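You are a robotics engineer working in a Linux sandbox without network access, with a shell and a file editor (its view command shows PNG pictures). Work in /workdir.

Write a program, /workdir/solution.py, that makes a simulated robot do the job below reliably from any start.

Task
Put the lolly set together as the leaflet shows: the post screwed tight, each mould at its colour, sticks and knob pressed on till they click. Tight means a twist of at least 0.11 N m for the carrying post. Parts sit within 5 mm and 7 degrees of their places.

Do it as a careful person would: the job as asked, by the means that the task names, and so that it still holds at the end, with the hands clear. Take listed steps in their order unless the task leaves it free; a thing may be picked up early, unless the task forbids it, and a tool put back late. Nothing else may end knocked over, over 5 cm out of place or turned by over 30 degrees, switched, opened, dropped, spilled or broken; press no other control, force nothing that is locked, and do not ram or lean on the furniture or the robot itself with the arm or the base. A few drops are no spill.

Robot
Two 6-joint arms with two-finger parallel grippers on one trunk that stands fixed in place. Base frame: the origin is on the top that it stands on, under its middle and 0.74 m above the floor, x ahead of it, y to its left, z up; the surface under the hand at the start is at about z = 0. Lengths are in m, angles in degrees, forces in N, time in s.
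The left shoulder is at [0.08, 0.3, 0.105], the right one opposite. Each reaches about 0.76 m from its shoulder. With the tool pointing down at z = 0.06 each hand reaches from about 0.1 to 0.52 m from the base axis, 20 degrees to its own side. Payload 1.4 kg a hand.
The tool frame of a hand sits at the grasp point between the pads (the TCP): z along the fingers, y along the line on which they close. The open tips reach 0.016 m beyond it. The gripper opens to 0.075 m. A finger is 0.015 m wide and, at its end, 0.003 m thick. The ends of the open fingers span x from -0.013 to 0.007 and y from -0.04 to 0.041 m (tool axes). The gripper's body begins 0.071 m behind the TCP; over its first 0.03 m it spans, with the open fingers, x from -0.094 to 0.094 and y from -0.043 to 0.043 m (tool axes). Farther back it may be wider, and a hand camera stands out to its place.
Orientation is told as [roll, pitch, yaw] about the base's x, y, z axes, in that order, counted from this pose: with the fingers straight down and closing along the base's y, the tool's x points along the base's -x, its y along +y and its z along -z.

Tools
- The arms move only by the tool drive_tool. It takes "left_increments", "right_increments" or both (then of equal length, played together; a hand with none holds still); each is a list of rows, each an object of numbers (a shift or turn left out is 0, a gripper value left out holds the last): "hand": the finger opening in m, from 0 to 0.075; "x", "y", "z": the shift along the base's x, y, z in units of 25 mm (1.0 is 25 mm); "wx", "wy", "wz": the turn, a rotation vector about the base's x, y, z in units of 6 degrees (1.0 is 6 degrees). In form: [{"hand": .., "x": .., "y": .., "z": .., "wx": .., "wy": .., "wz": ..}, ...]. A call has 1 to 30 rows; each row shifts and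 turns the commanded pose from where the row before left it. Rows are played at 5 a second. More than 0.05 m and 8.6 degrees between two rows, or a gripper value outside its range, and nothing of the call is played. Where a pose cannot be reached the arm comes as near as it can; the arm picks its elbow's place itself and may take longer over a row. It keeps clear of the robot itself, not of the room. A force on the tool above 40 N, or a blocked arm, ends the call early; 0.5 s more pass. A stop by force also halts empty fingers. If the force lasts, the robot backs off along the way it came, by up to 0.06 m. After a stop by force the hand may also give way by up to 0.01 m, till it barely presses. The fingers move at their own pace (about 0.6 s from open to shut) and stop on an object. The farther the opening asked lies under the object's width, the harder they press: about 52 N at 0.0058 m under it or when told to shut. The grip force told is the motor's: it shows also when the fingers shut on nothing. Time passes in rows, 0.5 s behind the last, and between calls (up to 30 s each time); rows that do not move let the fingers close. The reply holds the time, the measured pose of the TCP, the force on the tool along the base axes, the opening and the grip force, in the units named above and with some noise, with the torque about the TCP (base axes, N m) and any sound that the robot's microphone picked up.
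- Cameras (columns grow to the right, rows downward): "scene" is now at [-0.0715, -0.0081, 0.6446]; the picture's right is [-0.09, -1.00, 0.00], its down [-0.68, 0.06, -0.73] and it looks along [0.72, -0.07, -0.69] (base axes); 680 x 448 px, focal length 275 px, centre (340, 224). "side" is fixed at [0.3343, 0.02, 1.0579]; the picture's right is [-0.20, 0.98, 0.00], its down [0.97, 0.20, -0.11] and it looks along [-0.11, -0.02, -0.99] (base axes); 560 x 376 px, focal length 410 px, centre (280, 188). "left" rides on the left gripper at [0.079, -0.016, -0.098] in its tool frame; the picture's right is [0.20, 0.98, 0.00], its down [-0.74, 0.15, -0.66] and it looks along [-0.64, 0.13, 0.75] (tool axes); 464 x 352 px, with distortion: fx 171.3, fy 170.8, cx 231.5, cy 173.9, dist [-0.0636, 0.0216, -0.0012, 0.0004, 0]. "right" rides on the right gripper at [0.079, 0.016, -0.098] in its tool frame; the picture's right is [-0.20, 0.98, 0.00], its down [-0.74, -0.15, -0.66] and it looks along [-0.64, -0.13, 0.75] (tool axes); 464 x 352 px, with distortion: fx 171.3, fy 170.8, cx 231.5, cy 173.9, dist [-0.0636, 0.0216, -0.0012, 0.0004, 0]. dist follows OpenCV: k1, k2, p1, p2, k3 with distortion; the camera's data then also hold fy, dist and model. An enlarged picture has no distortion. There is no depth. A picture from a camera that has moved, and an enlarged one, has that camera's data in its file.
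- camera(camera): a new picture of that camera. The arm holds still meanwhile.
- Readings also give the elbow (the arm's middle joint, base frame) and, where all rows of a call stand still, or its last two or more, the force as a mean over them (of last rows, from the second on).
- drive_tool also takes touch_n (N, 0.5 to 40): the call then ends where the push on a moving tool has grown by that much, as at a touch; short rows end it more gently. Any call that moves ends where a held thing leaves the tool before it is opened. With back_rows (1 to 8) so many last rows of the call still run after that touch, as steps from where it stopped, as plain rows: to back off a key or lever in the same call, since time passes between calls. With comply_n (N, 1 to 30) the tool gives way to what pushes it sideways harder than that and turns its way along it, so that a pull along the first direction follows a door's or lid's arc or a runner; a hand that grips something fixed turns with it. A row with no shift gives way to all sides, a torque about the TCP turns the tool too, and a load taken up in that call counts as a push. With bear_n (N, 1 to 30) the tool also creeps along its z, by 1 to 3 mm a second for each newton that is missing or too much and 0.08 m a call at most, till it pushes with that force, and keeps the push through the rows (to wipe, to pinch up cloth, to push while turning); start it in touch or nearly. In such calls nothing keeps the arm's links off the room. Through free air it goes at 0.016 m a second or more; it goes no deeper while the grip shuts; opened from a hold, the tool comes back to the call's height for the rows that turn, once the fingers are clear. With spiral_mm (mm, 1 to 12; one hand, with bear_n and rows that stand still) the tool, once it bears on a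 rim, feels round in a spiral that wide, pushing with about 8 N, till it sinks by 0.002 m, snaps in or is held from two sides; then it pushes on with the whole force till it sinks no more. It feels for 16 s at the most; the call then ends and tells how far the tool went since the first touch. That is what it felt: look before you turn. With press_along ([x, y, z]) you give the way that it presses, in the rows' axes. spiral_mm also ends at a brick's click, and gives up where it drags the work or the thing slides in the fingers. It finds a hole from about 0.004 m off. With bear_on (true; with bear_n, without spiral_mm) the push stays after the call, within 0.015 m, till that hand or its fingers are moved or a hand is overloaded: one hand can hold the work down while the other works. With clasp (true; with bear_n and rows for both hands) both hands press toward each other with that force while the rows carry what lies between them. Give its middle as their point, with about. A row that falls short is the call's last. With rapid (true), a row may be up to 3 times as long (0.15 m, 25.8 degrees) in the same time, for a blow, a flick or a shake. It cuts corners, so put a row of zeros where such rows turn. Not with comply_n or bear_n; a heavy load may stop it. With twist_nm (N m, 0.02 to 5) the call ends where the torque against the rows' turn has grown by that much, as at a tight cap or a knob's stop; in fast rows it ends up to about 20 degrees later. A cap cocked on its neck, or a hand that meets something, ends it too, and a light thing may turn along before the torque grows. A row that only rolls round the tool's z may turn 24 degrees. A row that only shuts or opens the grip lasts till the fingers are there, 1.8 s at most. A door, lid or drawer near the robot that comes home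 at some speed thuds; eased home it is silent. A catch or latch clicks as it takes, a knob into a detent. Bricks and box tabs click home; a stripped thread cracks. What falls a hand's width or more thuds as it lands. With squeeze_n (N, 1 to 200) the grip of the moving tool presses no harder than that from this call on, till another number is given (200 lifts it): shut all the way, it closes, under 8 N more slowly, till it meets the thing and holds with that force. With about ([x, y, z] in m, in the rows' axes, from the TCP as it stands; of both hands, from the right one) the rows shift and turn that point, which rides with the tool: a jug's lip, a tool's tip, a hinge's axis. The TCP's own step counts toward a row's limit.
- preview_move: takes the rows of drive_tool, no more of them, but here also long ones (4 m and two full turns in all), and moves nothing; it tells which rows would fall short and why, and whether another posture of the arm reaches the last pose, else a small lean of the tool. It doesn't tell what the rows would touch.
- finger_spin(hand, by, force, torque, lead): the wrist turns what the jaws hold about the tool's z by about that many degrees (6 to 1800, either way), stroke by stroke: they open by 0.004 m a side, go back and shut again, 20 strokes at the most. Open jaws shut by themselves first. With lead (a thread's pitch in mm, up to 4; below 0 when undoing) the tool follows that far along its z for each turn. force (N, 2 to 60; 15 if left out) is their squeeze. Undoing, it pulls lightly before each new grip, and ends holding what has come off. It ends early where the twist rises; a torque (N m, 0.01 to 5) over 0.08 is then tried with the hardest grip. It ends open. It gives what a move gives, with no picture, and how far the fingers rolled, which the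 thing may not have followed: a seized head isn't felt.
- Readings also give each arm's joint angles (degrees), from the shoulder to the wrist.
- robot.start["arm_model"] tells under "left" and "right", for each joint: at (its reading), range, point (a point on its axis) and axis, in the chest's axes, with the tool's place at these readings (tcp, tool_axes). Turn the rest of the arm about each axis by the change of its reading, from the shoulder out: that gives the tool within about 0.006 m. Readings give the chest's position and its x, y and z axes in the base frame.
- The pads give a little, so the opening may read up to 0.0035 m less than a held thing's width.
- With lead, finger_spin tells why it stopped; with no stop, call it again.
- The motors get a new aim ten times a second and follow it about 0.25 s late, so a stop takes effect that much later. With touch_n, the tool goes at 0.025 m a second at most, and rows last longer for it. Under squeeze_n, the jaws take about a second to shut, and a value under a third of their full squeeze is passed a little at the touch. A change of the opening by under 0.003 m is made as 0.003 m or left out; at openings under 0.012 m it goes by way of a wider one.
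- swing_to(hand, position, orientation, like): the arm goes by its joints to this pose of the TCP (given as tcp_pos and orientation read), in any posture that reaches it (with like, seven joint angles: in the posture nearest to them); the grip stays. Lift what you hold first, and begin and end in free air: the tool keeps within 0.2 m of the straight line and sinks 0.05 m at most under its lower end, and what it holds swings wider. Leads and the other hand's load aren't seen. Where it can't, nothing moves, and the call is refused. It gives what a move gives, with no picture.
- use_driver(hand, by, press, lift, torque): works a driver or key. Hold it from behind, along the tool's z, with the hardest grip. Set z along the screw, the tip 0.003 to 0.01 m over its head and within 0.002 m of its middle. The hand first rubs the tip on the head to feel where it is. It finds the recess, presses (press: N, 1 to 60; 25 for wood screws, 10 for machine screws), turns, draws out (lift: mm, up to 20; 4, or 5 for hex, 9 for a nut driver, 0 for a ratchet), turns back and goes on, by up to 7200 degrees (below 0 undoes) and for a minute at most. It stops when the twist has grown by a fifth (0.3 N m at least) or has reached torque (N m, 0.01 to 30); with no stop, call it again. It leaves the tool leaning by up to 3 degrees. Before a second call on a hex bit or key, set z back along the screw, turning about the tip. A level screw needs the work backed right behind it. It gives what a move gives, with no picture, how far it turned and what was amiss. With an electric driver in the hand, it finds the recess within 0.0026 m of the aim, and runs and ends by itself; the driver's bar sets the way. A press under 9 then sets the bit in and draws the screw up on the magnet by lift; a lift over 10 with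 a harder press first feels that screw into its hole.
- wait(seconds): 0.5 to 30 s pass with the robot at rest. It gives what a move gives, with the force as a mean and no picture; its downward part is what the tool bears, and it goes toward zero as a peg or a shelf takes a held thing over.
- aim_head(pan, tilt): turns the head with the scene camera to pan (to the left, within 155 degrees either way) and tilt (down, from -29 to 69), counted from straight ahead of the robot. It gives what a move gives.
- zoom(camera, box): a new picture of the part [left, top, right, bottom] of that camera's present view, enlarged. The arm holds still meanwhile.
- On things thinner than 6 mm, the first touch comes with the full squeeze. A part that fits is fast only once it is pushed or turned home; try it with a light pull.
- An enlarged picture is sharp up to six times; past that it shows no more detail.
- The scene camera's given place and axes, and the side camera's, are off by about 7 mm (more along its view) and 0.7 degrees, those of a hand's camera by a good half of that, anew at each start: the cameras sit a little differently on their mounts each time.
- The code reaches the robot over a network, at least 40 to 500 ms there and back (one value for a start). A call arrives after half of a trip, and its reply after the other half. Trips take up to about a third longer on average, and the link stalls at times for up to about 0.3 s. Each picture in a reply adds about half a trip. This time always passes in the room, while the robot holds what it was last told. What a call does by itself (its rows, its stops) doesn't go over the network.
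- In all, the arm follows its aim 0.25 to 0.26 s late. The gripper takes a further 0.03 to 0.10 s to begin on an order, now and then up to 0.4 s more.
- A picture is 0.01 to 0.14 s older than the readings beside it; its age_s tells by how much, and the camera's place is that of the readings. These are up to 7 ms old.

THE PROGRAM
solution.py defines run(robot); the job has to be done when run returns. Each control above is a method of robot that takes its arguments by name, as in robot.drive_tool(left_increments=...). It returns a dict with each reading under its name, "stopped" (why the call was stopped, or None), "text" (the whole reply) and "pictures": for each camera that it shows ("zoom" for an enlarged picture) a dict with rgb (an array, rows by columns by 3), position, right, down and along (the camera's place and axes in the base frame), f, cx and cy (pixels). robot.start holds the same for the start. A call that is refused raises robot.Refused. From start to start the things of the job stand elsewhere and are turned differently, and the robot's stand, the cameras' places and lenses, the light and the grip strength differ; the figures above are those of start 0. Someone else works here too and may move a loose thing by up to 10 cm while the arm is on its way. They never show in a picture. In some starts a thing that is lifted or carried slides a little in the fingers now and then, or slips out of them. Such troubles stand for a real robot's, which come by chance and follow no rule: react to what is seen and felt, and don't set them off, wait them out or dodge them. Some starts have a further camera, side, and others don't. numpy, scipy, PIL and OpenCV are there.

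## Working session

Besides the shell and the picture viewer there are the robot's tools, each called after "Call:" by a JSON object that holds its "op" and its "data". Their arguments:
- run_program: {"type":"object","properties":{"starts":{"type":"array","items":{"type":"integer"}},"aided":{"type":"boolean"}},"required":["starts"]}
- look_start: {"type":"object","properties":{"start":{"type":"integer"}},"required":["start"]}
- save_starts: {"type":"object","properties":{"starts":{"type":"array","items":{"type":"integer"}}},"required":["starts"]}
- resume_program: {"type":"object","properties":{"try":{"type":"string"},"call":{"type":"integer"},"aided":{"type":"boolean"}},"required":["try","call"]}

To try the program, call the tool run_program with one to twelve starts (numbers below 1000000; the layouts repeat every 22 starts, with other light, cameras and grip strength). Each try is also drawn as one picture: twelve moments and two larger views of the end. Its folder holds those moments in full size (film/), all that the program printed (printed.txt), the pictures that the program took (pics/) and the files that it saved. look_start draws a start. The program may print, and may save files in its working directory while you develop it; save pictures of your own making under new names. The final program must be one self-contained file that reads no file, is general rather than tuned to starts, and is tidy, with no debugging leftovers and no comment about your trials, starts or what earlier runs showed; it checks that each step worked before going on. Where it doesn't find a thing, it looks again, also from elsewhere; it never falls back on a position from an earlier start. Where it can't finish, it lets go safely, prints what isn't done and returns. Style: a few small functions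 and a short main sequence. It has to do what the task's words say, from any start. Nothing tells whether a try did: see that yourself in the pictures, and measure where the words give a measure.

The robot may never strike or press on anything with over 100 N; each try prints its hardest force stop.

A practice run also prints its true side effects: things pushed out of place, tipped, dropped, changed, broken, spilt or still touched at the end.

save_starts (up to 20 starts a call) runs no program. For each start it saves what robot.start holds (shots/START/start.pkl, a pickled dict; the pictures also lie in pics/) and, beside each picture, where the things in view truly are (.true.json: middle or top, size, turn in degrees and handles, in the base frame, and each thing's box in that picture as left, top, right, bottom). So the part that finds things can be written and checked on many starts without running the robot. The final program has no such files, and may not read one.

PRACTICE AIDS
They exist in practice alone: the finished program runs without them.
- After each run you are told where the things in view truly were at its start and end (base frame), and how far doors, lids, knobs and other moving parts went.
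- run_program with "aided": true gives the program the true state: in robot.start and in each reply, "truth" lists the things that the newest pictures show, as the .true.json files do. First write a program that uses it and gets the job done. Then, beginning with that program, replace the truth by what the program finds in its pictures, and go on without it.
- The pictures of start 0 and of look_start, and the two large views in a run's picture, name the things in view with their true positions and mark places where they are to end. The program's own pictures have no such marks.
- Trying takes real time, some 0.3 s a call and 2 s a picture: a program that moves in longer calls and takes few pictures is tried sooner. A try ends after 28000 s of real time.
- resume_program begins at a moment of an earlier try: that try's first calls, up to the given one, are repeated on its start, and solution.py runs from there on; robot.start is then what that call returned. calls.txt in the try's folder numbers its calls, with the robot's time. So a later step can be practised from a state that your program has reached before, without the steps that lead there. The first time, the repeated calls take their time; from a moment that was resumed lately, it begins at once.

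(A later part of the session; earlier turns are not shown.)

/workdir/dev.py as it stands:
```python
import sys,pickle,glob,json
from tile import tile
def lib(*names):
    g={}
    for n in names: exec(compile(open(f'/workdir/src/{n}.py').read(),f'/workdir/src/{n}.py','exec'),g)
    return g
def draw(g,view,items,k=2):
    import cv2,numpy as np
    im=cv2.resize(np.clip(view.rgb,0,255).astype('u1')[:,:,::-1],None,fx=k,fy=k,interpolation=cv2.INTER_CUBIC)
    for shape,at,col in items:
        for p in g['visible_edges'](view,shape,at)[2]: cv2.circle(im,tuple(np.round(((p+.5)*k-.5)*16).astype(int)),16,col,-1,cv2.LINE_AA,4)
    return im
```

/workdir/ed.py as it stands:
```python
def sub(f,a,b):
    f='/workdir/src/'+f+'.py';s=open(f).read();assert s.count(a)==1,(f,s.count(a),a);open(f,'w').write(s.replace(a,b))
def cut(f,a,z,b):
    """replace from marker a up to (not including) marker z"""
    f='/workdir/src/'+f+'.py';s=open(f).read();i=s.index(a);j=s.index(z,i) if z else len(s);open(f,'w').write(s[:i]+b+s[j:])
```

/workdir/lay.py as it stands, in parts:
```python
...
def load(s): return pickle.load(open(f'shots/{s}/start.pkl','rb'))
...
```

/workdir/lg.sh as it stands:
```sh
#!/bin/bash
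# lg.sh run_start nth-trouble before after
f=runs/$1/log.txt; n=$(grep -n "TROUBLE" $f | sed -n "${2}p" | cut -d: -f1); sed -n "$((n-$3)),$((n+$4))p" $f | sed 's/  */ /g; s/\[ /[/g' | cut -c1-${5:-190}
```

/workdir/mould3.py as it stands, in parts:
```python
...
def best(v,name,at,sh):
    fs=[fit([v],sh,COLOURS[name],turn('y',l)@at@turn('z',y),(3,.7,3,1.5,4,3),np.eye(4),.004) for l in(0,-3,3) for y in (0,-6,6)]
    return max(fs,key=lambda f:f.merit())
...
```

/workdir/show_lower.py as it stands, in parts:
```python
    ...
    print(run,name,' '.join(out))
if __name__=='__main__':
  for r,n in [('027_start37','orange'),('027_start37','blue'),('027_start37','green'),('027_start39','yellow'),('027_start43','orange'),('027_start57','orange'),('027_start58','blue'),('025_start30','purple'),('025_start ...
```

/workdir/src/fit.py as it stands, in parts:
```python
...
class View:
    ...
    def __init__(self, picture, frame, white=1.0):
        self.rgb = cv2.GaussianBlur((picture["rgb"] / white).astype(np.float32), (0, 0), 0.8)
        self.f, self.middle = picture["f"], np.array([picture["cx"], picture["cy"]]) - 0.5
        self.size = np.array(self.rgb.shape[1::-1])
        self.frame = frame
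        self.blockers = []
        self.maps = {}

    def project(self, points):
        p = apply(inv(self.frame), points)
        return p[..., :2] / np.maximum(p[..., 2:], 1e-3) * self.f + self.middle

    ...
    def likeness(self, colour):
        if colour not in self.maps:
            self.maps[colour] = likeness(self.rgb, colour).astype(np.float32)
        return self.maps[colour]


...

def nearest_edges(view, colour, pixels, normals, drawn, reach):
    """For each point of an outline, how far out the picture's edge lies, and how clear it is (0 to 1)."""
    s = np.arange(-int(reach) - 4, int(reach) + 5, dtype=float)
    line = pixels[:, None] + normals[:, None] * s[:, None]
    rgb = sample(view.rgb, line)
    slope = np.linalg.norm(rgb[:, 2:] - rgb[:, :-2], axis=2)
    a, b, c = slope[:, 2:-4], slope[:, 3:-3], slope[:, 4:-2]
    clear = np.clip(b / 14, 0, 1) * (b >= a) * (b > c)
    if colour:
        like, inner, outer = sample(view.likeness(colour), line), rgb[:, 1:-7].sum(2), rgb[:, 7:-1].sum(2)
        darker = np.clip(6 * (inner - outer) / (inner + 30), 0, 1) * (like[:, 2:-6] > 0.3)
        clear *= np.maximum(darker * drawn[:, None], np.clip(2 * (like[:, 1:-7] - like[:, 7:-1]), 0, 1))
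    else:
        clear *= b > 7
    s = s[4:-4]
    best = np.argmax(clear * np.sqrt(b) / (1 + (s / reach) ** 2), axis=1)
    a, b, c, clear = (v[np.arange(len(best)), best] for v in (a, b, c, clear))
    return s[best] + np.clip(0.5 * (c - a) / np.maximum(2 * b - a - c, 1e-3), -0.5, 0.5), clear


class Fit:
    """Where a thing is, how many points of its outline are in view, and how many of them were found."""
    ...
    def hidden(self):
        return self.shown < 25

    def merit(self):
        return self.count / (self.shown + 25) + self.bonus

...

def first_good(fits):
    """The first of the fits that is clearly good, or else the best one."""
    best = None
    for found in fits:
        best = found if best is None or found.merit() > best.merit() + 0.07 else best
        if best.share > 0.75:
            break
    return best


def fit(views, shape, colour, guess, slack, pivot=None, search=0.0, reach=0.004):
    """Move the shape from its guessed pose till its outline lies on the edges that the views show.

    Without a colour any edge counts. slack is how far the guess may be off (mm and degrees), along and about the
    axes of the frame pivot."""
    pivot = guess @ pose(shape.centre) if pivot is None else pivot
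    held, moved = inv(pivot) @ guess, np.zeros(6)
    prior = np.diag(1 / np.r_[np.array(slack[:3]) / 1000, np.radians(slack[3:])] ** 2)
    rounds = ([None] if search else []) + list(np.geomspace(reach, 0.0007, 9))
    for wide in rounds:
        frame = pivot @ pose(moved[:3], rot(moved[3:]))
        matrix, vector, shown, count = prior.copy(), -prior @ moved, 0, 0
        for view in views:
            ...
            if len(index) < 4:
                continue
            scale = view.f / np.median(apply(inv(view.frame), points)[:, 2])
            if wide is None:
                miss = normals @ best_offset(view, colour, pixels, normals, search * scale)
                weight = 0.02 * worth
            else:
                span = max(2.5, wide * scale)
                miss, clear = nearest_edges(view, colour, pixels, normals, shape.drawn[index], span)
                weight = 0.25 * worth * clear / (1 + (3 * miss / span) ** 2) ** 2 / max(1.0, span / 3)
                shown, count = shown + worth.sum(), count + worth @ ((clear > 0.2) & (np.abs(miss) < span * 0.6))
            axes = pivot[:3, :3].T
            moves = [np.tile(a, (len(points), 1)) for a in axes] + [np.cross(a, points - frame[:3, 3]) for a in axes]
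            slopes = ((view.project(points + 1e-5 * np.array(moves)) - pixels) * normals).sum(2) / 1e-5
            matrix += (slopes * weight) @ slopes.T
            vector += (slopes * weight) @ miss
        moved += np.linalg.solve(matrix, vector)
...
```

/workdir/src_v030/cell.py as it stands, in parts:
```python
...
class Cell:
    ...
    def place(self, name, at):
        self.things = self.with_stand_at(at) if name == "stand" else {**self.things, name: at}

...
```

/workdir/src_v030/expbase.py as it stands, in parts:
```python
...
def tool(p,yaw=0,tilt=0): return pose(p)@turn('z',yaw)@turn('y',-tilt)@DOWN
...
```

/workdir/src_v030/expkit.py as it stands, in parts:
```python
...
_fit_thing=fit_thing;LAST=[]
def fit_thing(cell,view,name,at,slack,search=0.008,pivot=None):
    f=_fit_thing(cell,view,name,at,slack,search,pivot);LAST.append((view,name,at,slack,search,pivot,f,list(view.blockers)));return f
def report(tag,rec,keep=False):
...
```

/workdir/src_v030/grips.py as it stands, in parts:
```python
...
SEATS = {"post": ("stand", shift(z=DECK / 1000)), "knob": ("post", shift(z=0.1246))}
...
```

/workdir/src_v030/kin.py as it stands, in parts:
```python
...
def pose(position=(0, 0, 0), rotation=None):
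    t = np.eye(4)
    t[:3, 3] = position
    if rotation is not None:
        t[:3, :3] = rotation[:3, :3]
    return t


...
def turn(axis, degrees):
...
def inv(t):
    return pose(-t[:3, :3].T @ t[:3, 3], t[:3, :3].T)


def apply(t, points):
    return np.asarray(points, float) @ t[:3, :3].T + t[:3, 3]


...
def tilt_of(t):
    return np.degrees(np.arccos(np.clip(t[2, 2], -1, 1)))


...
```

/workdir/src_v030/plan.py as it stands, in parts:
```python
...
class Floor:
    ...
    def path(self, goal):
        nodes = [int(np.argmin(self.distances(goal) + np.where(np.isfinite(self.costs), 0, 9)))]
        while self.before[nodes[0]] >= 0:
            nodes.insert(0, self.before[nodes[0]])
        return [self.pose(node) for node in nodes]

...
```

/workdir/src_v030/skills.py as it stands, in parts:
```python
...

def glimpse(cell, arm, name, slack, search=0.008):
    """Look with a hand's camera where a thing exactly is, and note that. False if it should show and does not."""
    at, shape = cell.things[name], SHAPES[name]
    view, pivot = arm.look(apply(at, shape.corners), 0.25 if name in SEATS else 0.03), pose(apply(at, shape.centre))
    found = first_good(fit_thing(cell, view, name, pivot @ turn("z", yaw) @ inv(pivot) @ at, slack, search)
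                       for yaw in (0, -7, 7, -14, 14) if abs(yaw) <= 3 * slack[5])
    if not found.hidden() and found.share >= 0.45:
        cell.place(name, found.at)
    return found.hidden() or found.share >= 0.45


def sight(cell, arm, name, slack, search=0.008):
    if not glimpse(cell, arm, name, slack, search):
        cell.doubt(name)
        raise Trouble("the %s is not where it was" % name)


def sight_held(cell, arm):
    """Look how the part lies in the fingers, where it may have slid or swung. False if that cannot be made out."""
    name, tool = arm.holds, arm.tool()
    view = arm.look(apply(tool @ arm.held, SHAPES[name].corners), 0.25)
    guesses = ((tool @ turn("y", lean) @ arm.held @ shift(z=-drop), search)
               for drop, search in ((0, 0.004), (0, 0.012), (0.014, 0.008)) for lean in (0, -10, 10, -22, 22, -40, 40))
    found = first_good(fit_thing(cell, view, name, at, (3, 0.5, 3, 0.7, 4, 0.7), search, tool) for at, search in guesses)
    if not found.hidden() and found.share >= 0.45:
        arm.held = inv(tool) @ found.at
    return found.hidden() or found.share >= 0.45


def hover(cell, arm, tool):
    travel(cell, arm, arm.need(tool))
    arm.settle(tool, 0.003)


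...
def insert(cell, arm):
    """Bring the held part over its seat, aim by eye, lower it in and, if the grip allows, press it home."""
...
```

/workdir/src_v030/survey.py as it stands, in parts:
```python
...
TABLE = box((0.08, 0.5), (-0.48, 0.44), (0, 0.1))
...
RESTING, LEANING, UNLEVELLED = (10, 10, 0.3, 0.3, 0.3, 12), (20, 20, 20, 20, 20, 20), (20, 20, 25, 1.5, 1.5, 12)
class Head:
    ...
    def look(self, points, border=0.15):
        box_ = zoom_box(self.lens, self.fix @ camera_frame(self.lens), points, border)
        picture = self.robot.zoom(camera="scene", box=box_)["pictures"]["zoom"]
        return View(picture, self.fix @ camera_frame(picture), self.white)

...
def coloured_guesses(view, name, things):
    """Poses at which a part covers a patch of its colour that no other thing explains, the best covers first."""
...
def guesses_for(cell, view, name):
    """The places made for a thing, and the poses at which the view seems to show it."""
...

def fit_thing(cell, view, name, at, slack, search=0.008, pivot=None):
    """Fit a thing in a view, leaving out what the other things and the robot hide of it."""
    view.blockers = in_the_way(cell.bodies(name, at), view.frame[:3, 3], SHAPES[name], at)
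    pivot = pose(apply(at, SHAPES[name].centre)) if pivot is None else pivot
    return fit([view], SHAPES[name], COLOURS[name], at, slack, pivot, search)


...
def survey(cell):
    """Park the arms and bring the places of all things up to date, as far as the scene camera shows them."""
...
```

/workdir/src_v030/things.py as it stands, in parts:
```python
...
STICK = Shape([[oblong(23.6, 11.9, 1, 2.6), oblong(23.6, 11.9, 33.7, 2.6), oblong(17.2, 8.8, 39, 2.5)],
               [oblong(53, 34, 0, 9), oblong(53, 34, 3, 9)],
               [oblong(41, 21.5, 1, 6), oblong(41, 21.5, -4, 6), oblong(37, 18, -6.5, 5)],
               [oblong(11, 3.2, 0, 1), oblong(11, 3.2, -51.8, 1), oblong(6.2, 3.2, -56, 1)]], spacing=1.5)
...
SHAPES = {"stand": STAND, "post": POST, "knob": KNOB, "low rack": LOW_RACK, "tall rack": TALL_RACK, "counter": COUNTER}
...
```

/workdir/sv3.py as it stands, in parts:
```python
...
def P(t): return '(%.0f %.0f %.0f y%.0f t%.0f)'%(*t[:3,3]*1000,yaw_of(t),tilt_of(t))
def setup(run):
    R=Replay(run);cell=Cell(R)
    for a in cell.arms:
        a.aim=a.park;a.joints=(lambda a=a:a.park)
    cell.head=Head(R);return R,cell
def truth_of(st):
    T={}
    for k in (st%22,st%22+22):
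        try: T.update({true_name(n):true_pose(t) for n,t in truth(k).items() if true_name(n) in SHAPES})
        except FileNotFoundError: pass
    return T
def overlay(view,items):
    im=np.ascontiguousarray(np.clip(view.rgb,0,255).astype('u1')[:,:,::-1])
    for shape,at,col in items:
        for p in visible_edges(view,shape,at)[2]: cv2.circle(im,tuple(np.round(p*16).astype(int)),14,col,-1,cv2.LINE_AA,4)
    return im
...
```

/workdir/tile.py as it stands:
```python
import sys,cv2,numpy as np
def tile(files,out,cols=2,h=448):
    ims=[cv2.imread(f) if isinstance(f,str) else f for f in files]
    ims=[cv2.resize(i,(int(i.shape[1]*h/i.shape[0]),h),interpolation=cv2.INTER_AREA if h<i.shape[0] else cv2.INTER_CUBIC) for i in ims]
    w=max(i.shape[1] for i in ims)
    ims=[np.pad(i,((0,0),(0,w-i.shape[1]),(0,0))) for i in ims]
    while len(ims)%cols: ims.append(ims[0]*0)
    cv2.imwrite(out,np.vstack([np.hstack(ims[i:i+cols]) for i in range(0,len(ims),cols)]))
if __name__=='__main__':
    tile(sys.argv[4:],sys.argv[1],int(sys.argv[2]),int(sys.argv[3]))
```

```bash
cd /workdir && cat > heldtest.py <<'E'
import sys,pickle,glob,numpy as np,cv2,collections,json
def lib(d):
    g={}
    for n in ('kin','fit','things','arm','room'): exec(compile(open(f'/workdir/{d}/{n}.py').read(),n,'exec'),g)
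    return g
def mkview(g,d):
    v=g['View'].__new__(g['View']);v.rgb=d['rgb'].astype('f4');v.f,v.middle,v.frame=d['f'],d['middle'],d['frame'];v.size=np.array(v.rgb.shape[1::-1]);v.maps={}
    v.blockers=[(g[b[0]],)+tuple(b[1:]) for b in d['blockers']];return v
def held(g,d,guess):
    v=mkview(g,d);tool=d['pivot'];h=g['inv'](tool)@guess;name=d['tag'];out=[]
    for drop,search in ((0,.004),(0,.012),(.014,.008)):
        for lean in (0,-10,10,-22,22,-40,40):
            out.append(g['fit']([v],g['SHAPES'][name],g['COLOURS'][name],tool@g['turn']('y',lean)@h@g['shift'](z=-drop),d['slack'],tool,search))
    return out
if __name__=='__main__':
    G=[lib('src_v030'),lib('src')]
    a=pickle.load(open('runs/029_start224/v104.pkl','rb'))
    for k in (110,111,115):
        d=pickle.load(open(f'runs/029_start224/v{k}.pkl','rb'));guess=d['frame']@np.linalg.inv(a['frame'])@a['at']
        for g in G:
            F=held(g,d,guess);b=g['first_good'](iter(F));print(k,F.index(b),' '.join('%.2f'%f.share for f in F[:7]),'n',['%d/%d'%(f.count,f.shown) for f in (F[0],b)])
    seen=set()
    for f in sorted(glob.glob('runs/02[5-9]*/v*.pkl')):
        d=pickle.load(open(f,'rb'))
        if tuple(d['slack'])!=(3,0.5,3,0.7,4,0.7) or (f.split('/')[1],d['tag']) in seen: continue
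        seen.add((f.split('/')[1],d['tag']));row=[]
        for g in G:
            F=held(g,d,d['guess']);b=g['first_good'](iter(F));row.append('%2d %.2f/%.2f n%3d'%(F.index(b),F[0].share,b.share,b.shown))
        print(f[5:],d['tag'],'|'.join(row),flush=True)
E
timeout 560 python heldtest.py 2>&1 | cut -c1-130
```

```text
110 3 0.46 0.37 0.38 0.64 0.24 0.15 0.16 n ['56/123', '103/160']
110 0 0.50 0.42 0.40 0.48 0.24 0.15 0.16 n ['55/110', '55/110']
111 0 0.52 0.44 0.41 0.50 0.27 0.27 0.19 n ['65/124', '65/124']
111 0 0.54 0.47 0.40 0.53 0.27 0.27 0.19 n ['59/110', '59/110']
115 0 0.76 0.78 0.64 0.47 0.47 0.32 0.14 n ['91/119', '91/119']
115 0 0.80 0.81 0.64 0.47 0.47 0.32 0.15 n ['80/100', '80/100']
025_start24/v108.pkl green mould  0 0.70/0.70 n152| 0 0.70/0.70 n151
025_start24/v124.pkl blue stick  0 0.69/0.69 n181| 0 0.72/0.72 n171
025_start29/v141.pkl green mould 13 0.28/0.61 n111|13 0.28/0.61 n110
025_start33/v045.pkl yellow mould  0 0.60/0.60 n134| 0 0.65/0.65 n128
025_start33/v059.pkl red mould  0 0.70/0.70 n126| 0 0.70/0.70 n126
025_start44/v112.pkl green mould  0 0.67/0.67 n129| 0 0.67/0.67 n129
027_start37/v051.pkl yellow mould 14 0.62/0.74 n172|14 0.62/0.76 n165
027_start37/v113.pkl green mould  0 0.67/0.67 n128| 0 0.67/0.67 n128
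027_start41/v128.pkl blue stick  0 0.69/0.69 n180| 0 0.70/0.70 n171
027_start43/v071.pkl orange stick  0 0.65/0.65 n188| 0 0.66/0.66 n174
027_start43/v123.pkl blue stick  0 0.69/0.69 n205| 0 0.81/0.81 n181
027_start49/v166.pkl blue stick  0 0.68/0.68 n196| 0 0.73/0.73 n163
027_start57/v102.pkl purple mould  0 0.69/0.69 n148| 0 0.69/0.69 n124
027_start57/v114.pkl green mould  0 0.65/0.65 n127| 0 0.65/0.65 n127
028_start135/v045.pkl red stick  0 0.25/0.25 n187| 0 0.21/0.21 n183
028_start69/v020.pkl red stick  0 0.14/0.14 n275| 0 0.06/0.06 n208
029_start221/v063.pkl yellow stick  0 0.52/0.52 n168| 0 0.52/0.52 n165
029_start221/v071.pkl orange stick  0 0.58/0.58 n180| 0 0.56/0.56 n169
029_start222/v078.pkl orange stick  0 0.59/0.59 n191| 0 0.55/0.55 n175
029_start222/v087.pkl red stick  0 0.47/0.47 n147| 0 0.47/0.47 n147
029_start222/v107.pkl green mould  0 0.60/0.60 n151| 0 0.60/0.60 n150
029_start222/v124.pkl purple stick  0 0.45/0.45 n150| 0 0.45/0.45 n150
029_start223/v080.pkl yellow stick  0 0.39/0.39 n153| 0 0.39/0.39 n153
029_start223/v220.pkl yellow mould  0 0.62/0.62 n 90| 0 0.65/0.65 n 84
029_start224/v089.pkl orange stick  0 0.59/0.59 n176| 0 0.56/0.56 n168
029_start224/v097.pkl red stick  0 0.47/0.47 n146| 0 0.47/0.47 n146
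029_start224/v110.pkl purple mould  7 0.46/0.59 n158| 0 0.46/0.46 n 72
029_start227/v084.pkl yellow stick  0 0.43/0.43 n148| 0 0.43/0.43 n148
029_start228/v076.pkl yellow stick  0 0.36/0.36 n153| 0 0.36/0.36 n153
029_start229/v081.pkl yellow stick  0 0.41/0.41 n151| 0 0.41/0.41 n151
029_start229/v144.pkl yellow mould  0 0.34/0.34 n179| 0 0.33/0.33 n117
029_start230/v076.pkl yellow stick  0 0.42/0.42 n149| 0 0.42/0.42 n149
029_start230/v098.pkl yellow mould  0 0.63/0.63 n150| 0 0.65/0.65 n140
029_start231/v078.pkl yellow stick  0 0.51/0.51 n201| 0 0.45/0.45 n162
029_start231/v090.pkl orange stick  0 0.58/0.58 n181| 0 0.56/0.56 n170
029_start231/v125.pkl green mould  0 0.65/0.65 n136| 0 0.65/0.65 n136
029_start231/v153.pkl purple stick  0 0.47/0.47 n152| 0 0.47/0.47 n152
029_start231/v157.pkl blue stick  0 0.65/0.65 n197| 0 0.68/0.68 n163
029_start231/v168.pkl green stick  0 0.54/0.54 n154| 0 0.54/0.54 n154
029_start232/v083.pkl orange stick  0 0.27/0.27 n189| 0 0.25/0.25 n173
029_start232/v107.pkl orange mould  0 0.69/0.69 n 90| 0 0.69/0.69 n 88
029_start236/v077.pkl yellow stick  0 0.38/0.38 n153| 0 0.38/0.38 n153
029_start238/v094.pkl orange stick  0 0.46/0.46 n185| 0 0.44/0.44 n170
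029_start238/v102.pkl red stick  0 0.45/0.45 n146| 0 0.45/0.45 n146
029_start238/v126.pkl green mould  0 0.69/0.69 n152| 0 0.70/0.70 n151
029_start238/v146.pkl purple stick  0 0.47/0.47 n152| 0 0.47/0.47 n152
029_start238/v154.pkl blue stick  0 0.61/0.61 n176| 0 0.61/0.61 n166
029_start238/v163.pkl green stick  0 0.45/0.45 n152| 0 0.45/0.45 n152
```

```bash
cd /workdir && python - <<'E'
from ed import *
sub('fit','''def nearest_edges(view, colour, pixels, normals, drawn, reach):
    """For each point of an outline, how far out the picture's edge lies, and how clear it is (0 to 1)."""''','''def nearest_edges(view, colour, pixels, normals, drawn, reach, trust):
    """For each point of an outline, how far out the picture's edge lies, and how clear it is (0 to 1)."""''')
sub('fit',"np.clip(2 * (like[:, 1:-7] - like[:, 7:-1]), 0, 1))","np.clip(2 * (like[:, 1:-7] - like[:, 7:-1]), trust, 1))")
sub('fit',"def fit(views, shape, colour, guess, slack, pivot=None, search=0.0, reach=0.004):","def fit(views, shape, colour, guess, slack, pivot=None, search=0.0, reach=0.004, trust=0.0):")
sub('fit',"shape.drawn[index], span)","shape.drawn[index], span, trust)")
E
cat > laxtest.py <<'E'
from heldtest import *
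g=lib('src');seen=set();from tile import tile
ims=[]
for f in sorted(glob.glob('runs/02[5-9]*/v*.pkl')):
    d=pickle.load(open(f,'rb'));key=(f.split('/')[1],d['tag'],tuple(d['slack']))
    if d['rgb'].shape[1]>500 or key in seen or g['COLOURS'][d['tag']] is None or tuple(d['slack']) in (g_ for g_ in [(10,10,.3,.3,.3,12),(20,)*6]): continue
    seen.add(key);v=mkview(g,d);S=g['SHAPES'][d['tag']]
    F=[g['fit']([v],S,g['COLOURS'][d['tag']],d['guess'],d['slack'],d['pivot'] if d['pivot'] is not None else None,d['search'],trust=t) for t in (0,.3)]
    if F[0].hidden(): continue
    dev=np.abs(g['apply'](F[0].at,S.corners)-g['apply'](F[1].at,S.corners)).max()*1000
    print(f[5:],d['tag'],d['slack'][:2],'%.2f %.2f dev %.1f'%(F[0].share,F[1].share,dev),flush=True)
E
timeout 570 python laxtest.py > /tmp/lax.txt; python - <<'E'
import numpy as np
R=[l.split() for l in open('/tmp/lax.txt')];A=np.array([[float(r[-4]),float(r[-3]),float(r[-1])] for r in R])
for lo,hi in ((0,.2),(.2,.3),(.3,.45),(.45,.6),(.6,.8)):
    s=(A[:,0]>=lo)&(A[:,0]<hi);print(lo,hi,s.sum(),'lax share',np.percentile(A[s,1],[10,50,90,100]).round(2),'dev',np.percentile(A[s,2],[50,90,100]).round(1))
for r,a in zip(R,A):
    if a[0]<.45 and a[1]>.5 or a[0]>.45 and a[2]>1.5: print(' '.join(r))
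E
```

```text
0 0.2 10 lax share [0.09 0.16 0.25 0.59] dev [ 1.7  5.  12.6]
0.2 0.3 6 lax share [0.29 0.35 0.49 0.5 ] dev [0.3 1.2 2. ]
0.3 0.45 13 lax share [0.31 0.7  0.77 1.  ] dev [0.1 1.5 2.9]
0.45 0.6 42 lax share [0.62 0.77 0.93 1.  ] dev [0.1 0.7 3.1]
0.6 0.8 104 lax share [0.72 0.87 0.98 1.  ] dev [0.1 0.4 2. ]
025_start24/v134.pkl green mould (2, 2) 0.64 0.60 dev 1.8
025_start36/v046.pkl yellow mould (1.5, 1.5) 0.00 0.59 dev 1.8
027_start49/v148.pkl stand (6, 6) 0.51 0.65 dev 3.1
027_start49/v184.pkl green mould (2, 2) 0.44 0.54 dev 0.1
029_start223/v080.pkl yellow stick (3, 0.5) 0.39 0.73 dev 0.2
029_start223/v220.pkl yellow mould (3, 0.5) 0.65 0.87 dev 1.8
029_start224/v079.pkl yellow stick (3, 3) 0.41 1.00 dev 0.1
029_start227/v084.pkl yellow stick (3, 0.5) 0.43 0.76 dev 0.0
029_start228/v076.pkl yellow stick (3, 0.5) 0.36 0.77 dev 0.1
029_start229/v081.pkl yellow stick (3, 0.5) 0.41 0.74 dev 0.0
029_start230/v076.pkl yellow stick (3, 0.5) 0.42 0.74 dev 0.2
029_start231/v138.pkl green mould (3, 3) 0.63 0.94 dev 2.0
029_start236/v077.pkl yellow stick (3, 0.5) 0.38 0.70 dev 0.1
029_start238/v094.pkl orange stick (3, 0.5) 0.44 0.56 dev 0.1
```

```bash
cd /workdir && python - <<'E'
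from ed import *
sub('fit','''    Without a colour any edge counts. slack is how far the guess may be off (mm and degrees), along and about the
    axes of the frame pivot."""''','''    slack is how far the guess may be off (mm and degrees), along and about the axes of the frame pivot. Without a colour
    any edge counts; with one, edges that do not show it count by trust, since gloss may hide it."""''')
sub('fit',"best.merit() + 0.07","best.merit() + 0.09")
sub('fit',"if best.share > 0.75:","if best.share > 0.83:")
sub('survey',"def fit_thing(cell, view, name, at, slack, search=0.008, pivot=None):","def fit_thing(cell, view, name, at, slack, search=0.008, pivot=None, trust=0.0):")
sub('survey',"at, slack, pivot, search)","at, slack, pivot, search, trust=trust)")
cut('skills','def glimpse(','def sight(cell','''def glimpse(cell, arm, name, slack, search=0.008):
    """Look with a hand's camera where a thing exactly is, and note that. False if it should show and does not."""
    at, shape = cell.things[name], SHAPES[name]
    view, pivot = arm.look(apply(at, shape.corners), 0.25 if name in SEATS else 0.03), pose(apply(at, shape.centre))
    guesses = (pivot @ turn("z", yaw) @ inv(pivot) @ at for yaw in (0, -7, 7, -14, 14) if abs(yaw) <= 3 * slack[5])
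    found = first_good(fit_thing(cell, view, name, guess, slack, search, trust=0.3) for guess in guesses)
    if found.fair():
        cell.place(name, found.at)
    return found.fair() or found.hidden()


''')
cut('skills','    found = first_good(fit_thing(cell, view, name, at, (3, 0.5, 3','def hover(cell','''    found = first_good(fit_thing(cell, view, name, at, (3, 0.5, 3, 0.7, 4, 0.7), search, tool, 0.3) for at, search in guesses)
    if found.fair():
        arm.held = inv(tool) @ found.at
    return found.fair() or found.hidden()


''')
sub('fit','''    def merit(self):''','''    def fair(self):
        return not self.hidden() and self.share >= (0.5 if self.coloured else 0.4)

    def merit(self):''')
sub('fit',"(0.5 if self.coloured else 0.4)","0.48")
sub('expkit',"def fit_thing(cell,view,name,at,slack,search=0.008,pivot=None):\n    f=_fit_thing(cell,view,name,at,slack,search,pivot)","def fit_thing(cell,view,name,at,slack,search=0.008,pivot=None,trust=0.0):\n    f=_fit_thing(cell,view,name,at,slack,search,pivot,trust)")
E
grep -n "fit_thing\|first_good\|Fit(" mock.py | head; grep -n "^RUNS" replay.py | cut -c1-300; (timeout 560 python sv3.py 029_start221 029_start222 029_start223 029_start224 029_start227 029_start228 029_start229 029_start230 > /tmp/a.txt 2>&1 & timeout 560 python sv3.py 029_start231 029_start232 029_start236 029_start238 027_start51 027_start47 027_start37 027_start39 > /tmp/b.txt 2>&1; wait); cat /tmp/a.txt /tmp/b.txt | cut -c1-260
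```

```text
41:RUNS=sorted(os.path.basename(r) for r in glob.glob('runs/02[05]_start*'))
029_start221 14s 21 off [-2. -3. -0.] MISSING [] BAD [] DOUBT {}
029_start222 15s 21 off [ 4.  2. -0.] MISSING [] BAD [] DOUBT {}
029_start223 15s 21 off [ 2.  6. -0.] MISSING [] BAD [] DOUBT {}
029_start224 16s 21 off [ 1. -0. -0.] MISSING [] BAD [] DOUBT {}
029_start227 17s 26 off [17. -2. -0.] MISSING [] BAD [] DOUBT {'purple mould': np.float64(0.78)}
029_start228 15s 21 off [ 3.  5. -0.] MISSING [] BAD [] DOUBT {}
029_start229 13s 21 off [ 2.  2. -0.] MISSING [] BAD [] DOUBT {}
029_start230 14s 21 off [ 2. -9. -0.] MISSING [] BAD [] DOUBT {}
029_start231 19s 26 off [ 4.  1. -0.] MISSING ['red stick'] BAD [] DOUBT {'red stick': None}
029_start232 15s 21 off [-7. -3. -0.] MISSING [] BAD [] DOUBT {}
029_start236 15s 21 off [-7.  7. -0.] MISSING [] BAD [] DOUBT {}
029_start238 15s 21 off [-6.  7. -0.] MISSING [] BAD [] DOUBT {}
027_start51 27s 46 off [-13.   3.  -0.] MISSING ['purple mould'] BAD ['yellow mould [ 16  13 -18] (342 289 35 y125 t94)', 'blue mould [-4  1  8] (380 154 101 y102 t174)'] DOUBT {'yellow mould': np.float64(0.51), 'red mould': np.float64(0.5), 'purple mould': No
027_start47 13s 21 off [ 4. -1. -0.] MISSING [] BAD [] DOUBT {}
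027_start37 14s 21 off [ 2.  7. -0.] MISSING [] BAD [] DOUBT {}
027_start39 12s 21 off [-6. -1. -0.] MISSING [] BAD [] DOUBT {}
```

```bash
cd /workdir && grep -h "LOCATE\|locate?\|LOOK_AROUND" runs/029_start231/log.txt runs/029_start227/log.txt runs/028_start51/log.txt | sed 's/  */ /g' | cut -c1-130 | head; echo; ./lg.sh 029_start238 2 12 22 140 | grep -v " slid" | cut -c7-
```

```text
 16.1 #25 LOCATE failed red stick 32 
 16.1 #34 LOCATE failed red stick 32 
 252.9 #114 > LOOK_AROUND red stick None
 260.5 #119 LOCATE failed red stick 6 
 270.5 #125 LOCATE failed red stick 32 
 286.8 #131 LOCATE failed red stick 6 
 297.5 #136 LOCATE failed red stick 6 
 306.4 #141 LOCATE failed red stick 5 
1331.9 #613 LOCATE failed yellow mould 11 
1353.9 #626 fit locate? 4.2s yellow mould pic 101 share 0.55 n 69/125 moved [0.0 0.8 -0.7 | -12.1 -14.4 -2.0] vs truth 

 #885 > CARRY_ALONG left:knob (-0.5 -1.3 185.9 y-135.3 t140.1) [(221.2 -12.9 0.0 y-159.5 t0.0) (211.2 -12.9 0.0 y-152.0 t0.0) (211.2 -
 #889 < carry_along True 36.9s
 #889 > LET_GO left:knob
 #894 fit hand1 knob pic 131 share 0.93 n 96/103 moved [0.4 -0.1 -0.5 | 0.0 -1.1 0.1] vs truth 
 #895 fit hand1 stand pic 132 share 0.93 n 38/41 moved [-2.0 -2.1 -0.0 | -0.0 0.0 -0.2] vs truth 
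 #895 > LONGEST_STROKE [(189.2 35.0 0.0 y-54.7 t0.0) (189.2 35.0 0.0 y-47.2 t0.0) (199.2 45.0 0.0 y-39.7 t0.0)]
 #895 < longest_stroke [left tilt30 w34 cost0.0 [(189.2 35.0 0.0 y-54.7 t0.0) (189.2 35.0 0.0 y-47.2 t0.0) (199.2 45.0 0.0 y-39.7 t0.0
 #895 > TAKE knob left tilt30 w34 cost0.0
 #895 TROUBLE in take there is no free way for the left arm
 #895 > GET_BEARINGS 
 #895 > FREE_HAND left:None
 #897 > FREE_HAND right:None
 #897 route l 3 0.4s [12. -35. 100. 48. 0. 0.]
 #901 fit hand1 stand pic 133 share 0.99 n 295/297 moved [0.1 0.6 0.0 | -0.1 0.0 0.0] vs truth 
 #902 fit still=True yellow mould pic 134 share 0.62 n 23/37 moved [0.1 0.9 0.0 | 0.0 -0.0 0.1] vs truth 
 #902 fit still=True orange mould pic 135 share 0.12 n 2/17 moved [0.1 -0.2 0.0 | 0.0 0.0 -0.0] vs truth 
 #903 seated 11 fast 11 errors
 #903 > FETCH purple stick
 #903 > BEST_STATION [purple stick blue stick green stick]
 #903 < best_station (219.3 45.6 0.0 y-24.7 t0.0) 4.8s
 #903 > CARRY_STAND (219.3 45.6 0.0 y-24.7 t0.0)
 #903 > LONGEST_STROKE [(189.3 35.6 0.0 y-54.7 t0.0) (189.3 35.6 0.0 y-47.2 t0.0) (199.3 45.6 0.0 y-39.7 t0.0)]
 #903 < longest_stroke [left tilt30 w34 cost0.0 [(189.3 35.6 0.0 y-54.7 t0.0) (189.3 35.6 0.0 y-47.2 t0.0) (199.3 45.6 0.0 y-39.7 t0.0
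 #903 > TAKE knob left tilt30 w34 cost0.0
 #903 route l 3 0.1s [-60. -9. 92. 65. 12. 15.]
 #908 fit hand1 knob pic 136 share 0.98 n 108/110 moved [0.3 -1.3 0.1 | -0.1 -0.4 -2.8] vs truth 
 #911 fit hand1 knob pic 137 share 0.99 n 90/91 moved [0.8 0.0 -0.1 | -0.0 0.2 0.3] vs truth 
 #913 > CARRY_ALONG left:knob (-0.2 0.9 186.0 y154.6 t149.8) [(189.3 35.6 0.0 y-54.7 t0.0) (189.3 35.6 0.0 y-47.2 t0.0) (199.3 45.6 0.
```

```bash
cd /workdir && R=runs/029_start231; grep -n "red stick" $R/log.txt | sed -n 1,14p | sed 's/  */ /g' | cut -c1-150; ls $R/d0*lost*; python tile.py /tmp/t.png 3 340 $(ls $R/d0*lost* | sed -n '1p;3,4p') $(ls $R/d0*locate*red_stick* | head -1)
```

```text
16: 16.1 #25 LOCATE failed red stick 32 
23: 16.1 #34 LOCATE failed red stick 32 
52: 252.9 #114 > LOOK_AROUND red stick None
54: 260.5 #119 LOCATE failed red stick 6 
56: 270.5 #125 LOCATE failed red stick 32 
58: 286.8 #131 LOCATE failed red stick 6 
60: 297.5 #136 LOCATE failed red stick 6 
62: 306.4 #141 LOCATE failed red stick 5 
64: 318.7 #145 fit locate 1.7s red stick pic 24 share 0.81 n 179/222 moved [0.3 0.3 -0.1 | 0.0 -0.0 0.1] vs truth 
361:1206.7 #511 > BEST_STATION [yellow stick orange stick red stick]
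452:1566.9 #630 > BEST_STATION [orange stick red stick]
503:1745.2 #692 > FETCH red stick
504:1745.2 #692 > BEST_STATION [red stick]
505:1745.2 #692 > BEST_DETOUR red stick [right tilt73 w11 cost7.8 right tilt71 w11 cost10.2 right tilt91 w12 cost12.1]
runs/029_start231/d011_lost_red_stick.jpg
runs/029_start231/d018_lost_red_stick.jpg
runs/029_start231/d019_lost_red_stick.jpg
runs/029_start231/d020_lost_red_stick.jpg
runs/029_start231/d021_lost_red_stick.jpg
runs/029_start231/d022_lost_red_stick.jpg
runs/029_start231/d023_lost_red_stick.jpg
```

View /tmp/t.png

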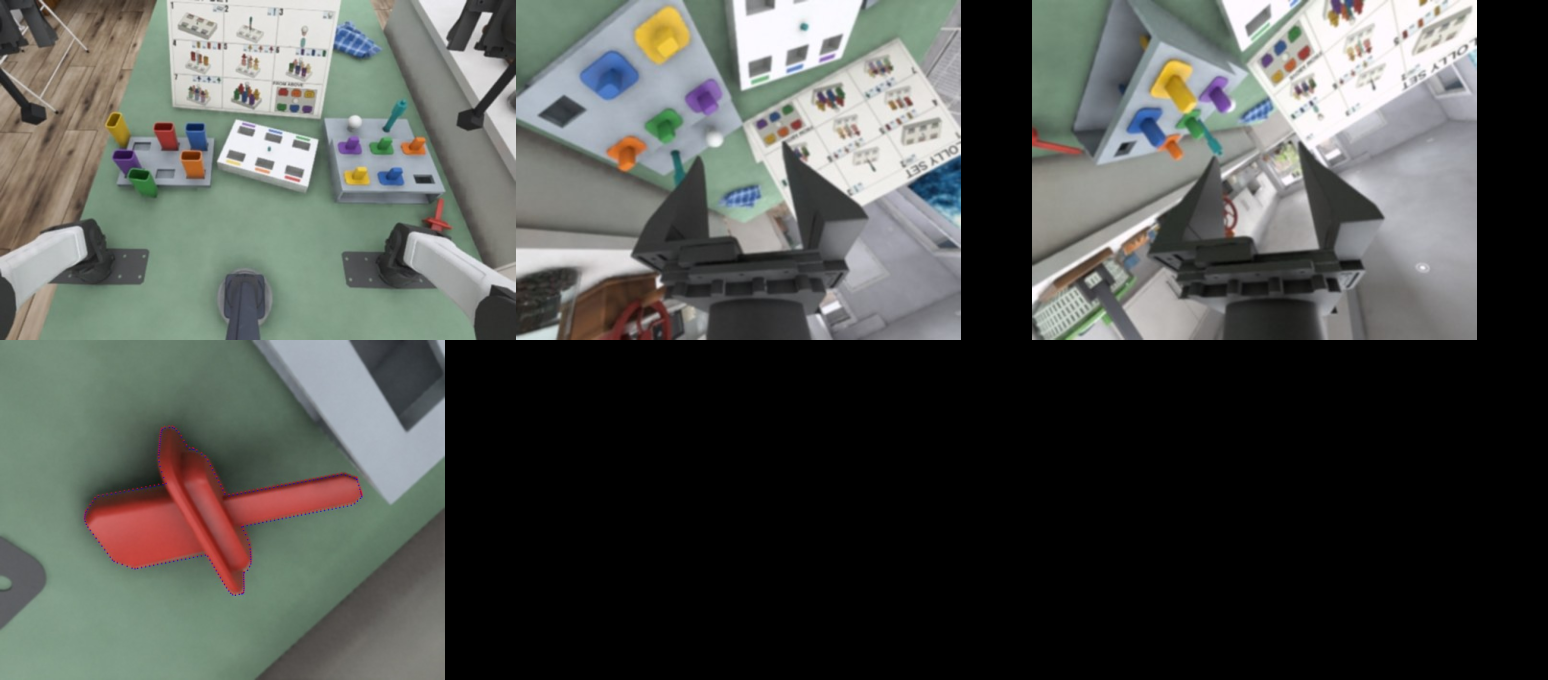

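```bash
cd /workdir && cat > /tmp/dbg.py <<'E'
import sys;sys.path.insert(0,'/workdir')
from sv3 import *
R,cell=setup('029_start231');survey(cell);name='red stick';T=truth_of(231);print(P(T[name]),P(cell.things['counter']))
wide=cell.head.look(TABLE,0);pl,gs=guesses_for(cell,wide,name)
fs=[fit_thing(cell,wide,name,a,RESTING) for a in gs]
for a,f in zip(gs,fs): print(P(a),P(f.at),'%.2f %d'%(f.share,f.shown))
b=max(fs,key=Fit.merit);close=cell.head.look(apply(b.at,STICK.corners),.3)
fs=[fit_thing(cell,close,name,f.at,RESTING,.005) for f in fs]
print(['%.2f %d'%(f.share,f.shown) for f in fs]);b=max(fs,key=Fit.merit)
close.blockers=[];im=overlay(close,[(STICK,b.at,(0,255,255))]);l=cv2.cvtColor((close.likeness('red')*255).astype('u1'),cv2.COLOR_GRAY2BGR);cv2.imwrite('/tmp/t.png',cv2.resize(np.hstack([im,l]),None,fx=.7,fy=.7))
E
python /tmp/dbg.py
```

```text
Traceback (most recent call last):
  File "/tmp/dbg.py", line 3, in <module>
    R,cell=setup('029_start231');survey(cell);name='red stick';T=truth_of(231);print(P(T[name]),P(cell.things['counter']))
                                                                                       ~^^^^^^
KeyError: 'red stick'
```

View /tmp/t.png

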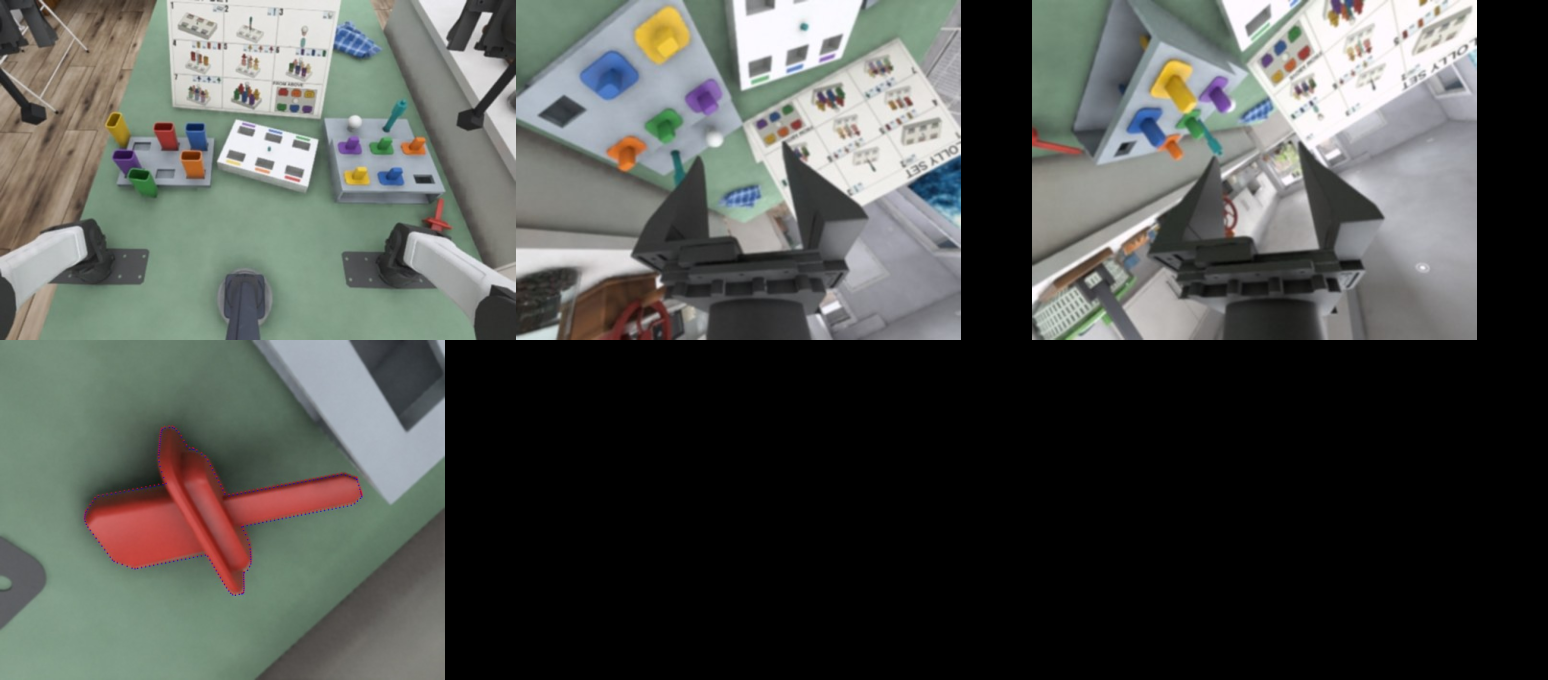

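```bash
cd /workdir && sed -i "s/print(P(T\[name\]),P(cell.things\['counter'\]))/print(P(cell.things['counter']))/" /tmp/dbg.py && python /tmp/dbg.py
```

```text
(0 -492 0 y0 t0)
(162 -411 25 y150 t68) (160 -417 25 y151 t68) 0.34 103
(166 -417 17 y-120 t74) (160 -415 17 y-125 t75) 0.48 116
(162 -411 25 y135 t68) (159 -410 25 y140 t68) 0.25 85
(162 -411 25 y150 t115) (157 -414 25 y151 t115) 0.22 75
(161 -410 25 y135 t115) (156 -409 25 y134 t115) 0.16 70
(161 -411 25 y120 t68) (158 -413 25 y122 t68) 0.16 83
(161 -410 25 y120 t115) (157 -412 25 y120 t115) 0.18 66
(163 -411 25 y-15 t115) (154 -404 25 y-20 t115) 0.60 139
(163 -411 25 y165 t68) (161 -414 25 y167 t68) 0.16 103
(161 -410 25 y105 t115) (159 -414 25 y104 t115) 0.14 78
['0.11 105', '0.37 117', '0.15 89', '0.04 67', '0.11 62', '0.07 82', '0.10 62', '0.33 141', '0.08 100', '0.10 69']
```

```bash
cd /workdir && grep -m1 "< look_around" runs/029_start231/log.txt; cat >> /tmp/dbg.py <<'E'
gs=coloured_guesses(wide,name,cell.things);print(len(gs))
for k,a in enumerate(gs[:60]):
    if 100<tilt_of(a)<110: print(k,P(a))
p=wide.project(apply(gs[0],STICK.centre)).astype(int);s=np.s_[p[1]-35:p[1]+35,p[0]-35:p[0]+35]
cv2.imwrite('/tmp/t.png',cv2.resize(np.hstack([np.clip(wide.rgb[s][:,:,::-1],0,255).astype('u1'),cv2.cvtColor(((wide.likeness('red')[s]>.5)*255).astype('u1'),cv2.COLOR_GRAY2BGR)]),None,fx=5,fy=5,interpolation=cv2.INTER_NEAREST))
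E
python /tmp/dbg.py | tail -n +13
```

```text
 318.7 #145 < look_around (152.9 -408.5 17.0 y-111.5 t108.0) 75.0s
96
10 (166 -417 17 y-105 t108)
17 (165 -416 17 y15 t108)
21 (165 -416 17 y-15 t108)
22 (165 -416 17 y45 t108)
23 (164 -416 17 y0 t108)
24 (165 -417 17 y-120 t108)
26 (165 -416 17 y30 t108)
29 (165 -416 17 y-30 t108)
30 (165 -416 17 y60 t108)
34 (166 -415 17 y-45 t108)
43 (166 -416 17 y-60 t108)
49 (165 -417 17 y-135 t108)
51 (166 -417 17 y-90 t108)
53 (165 -417 17 y-150 t108)
54 (165 -416 17 y75 t108)
57 (166 -416 17 y-75 t108)
```

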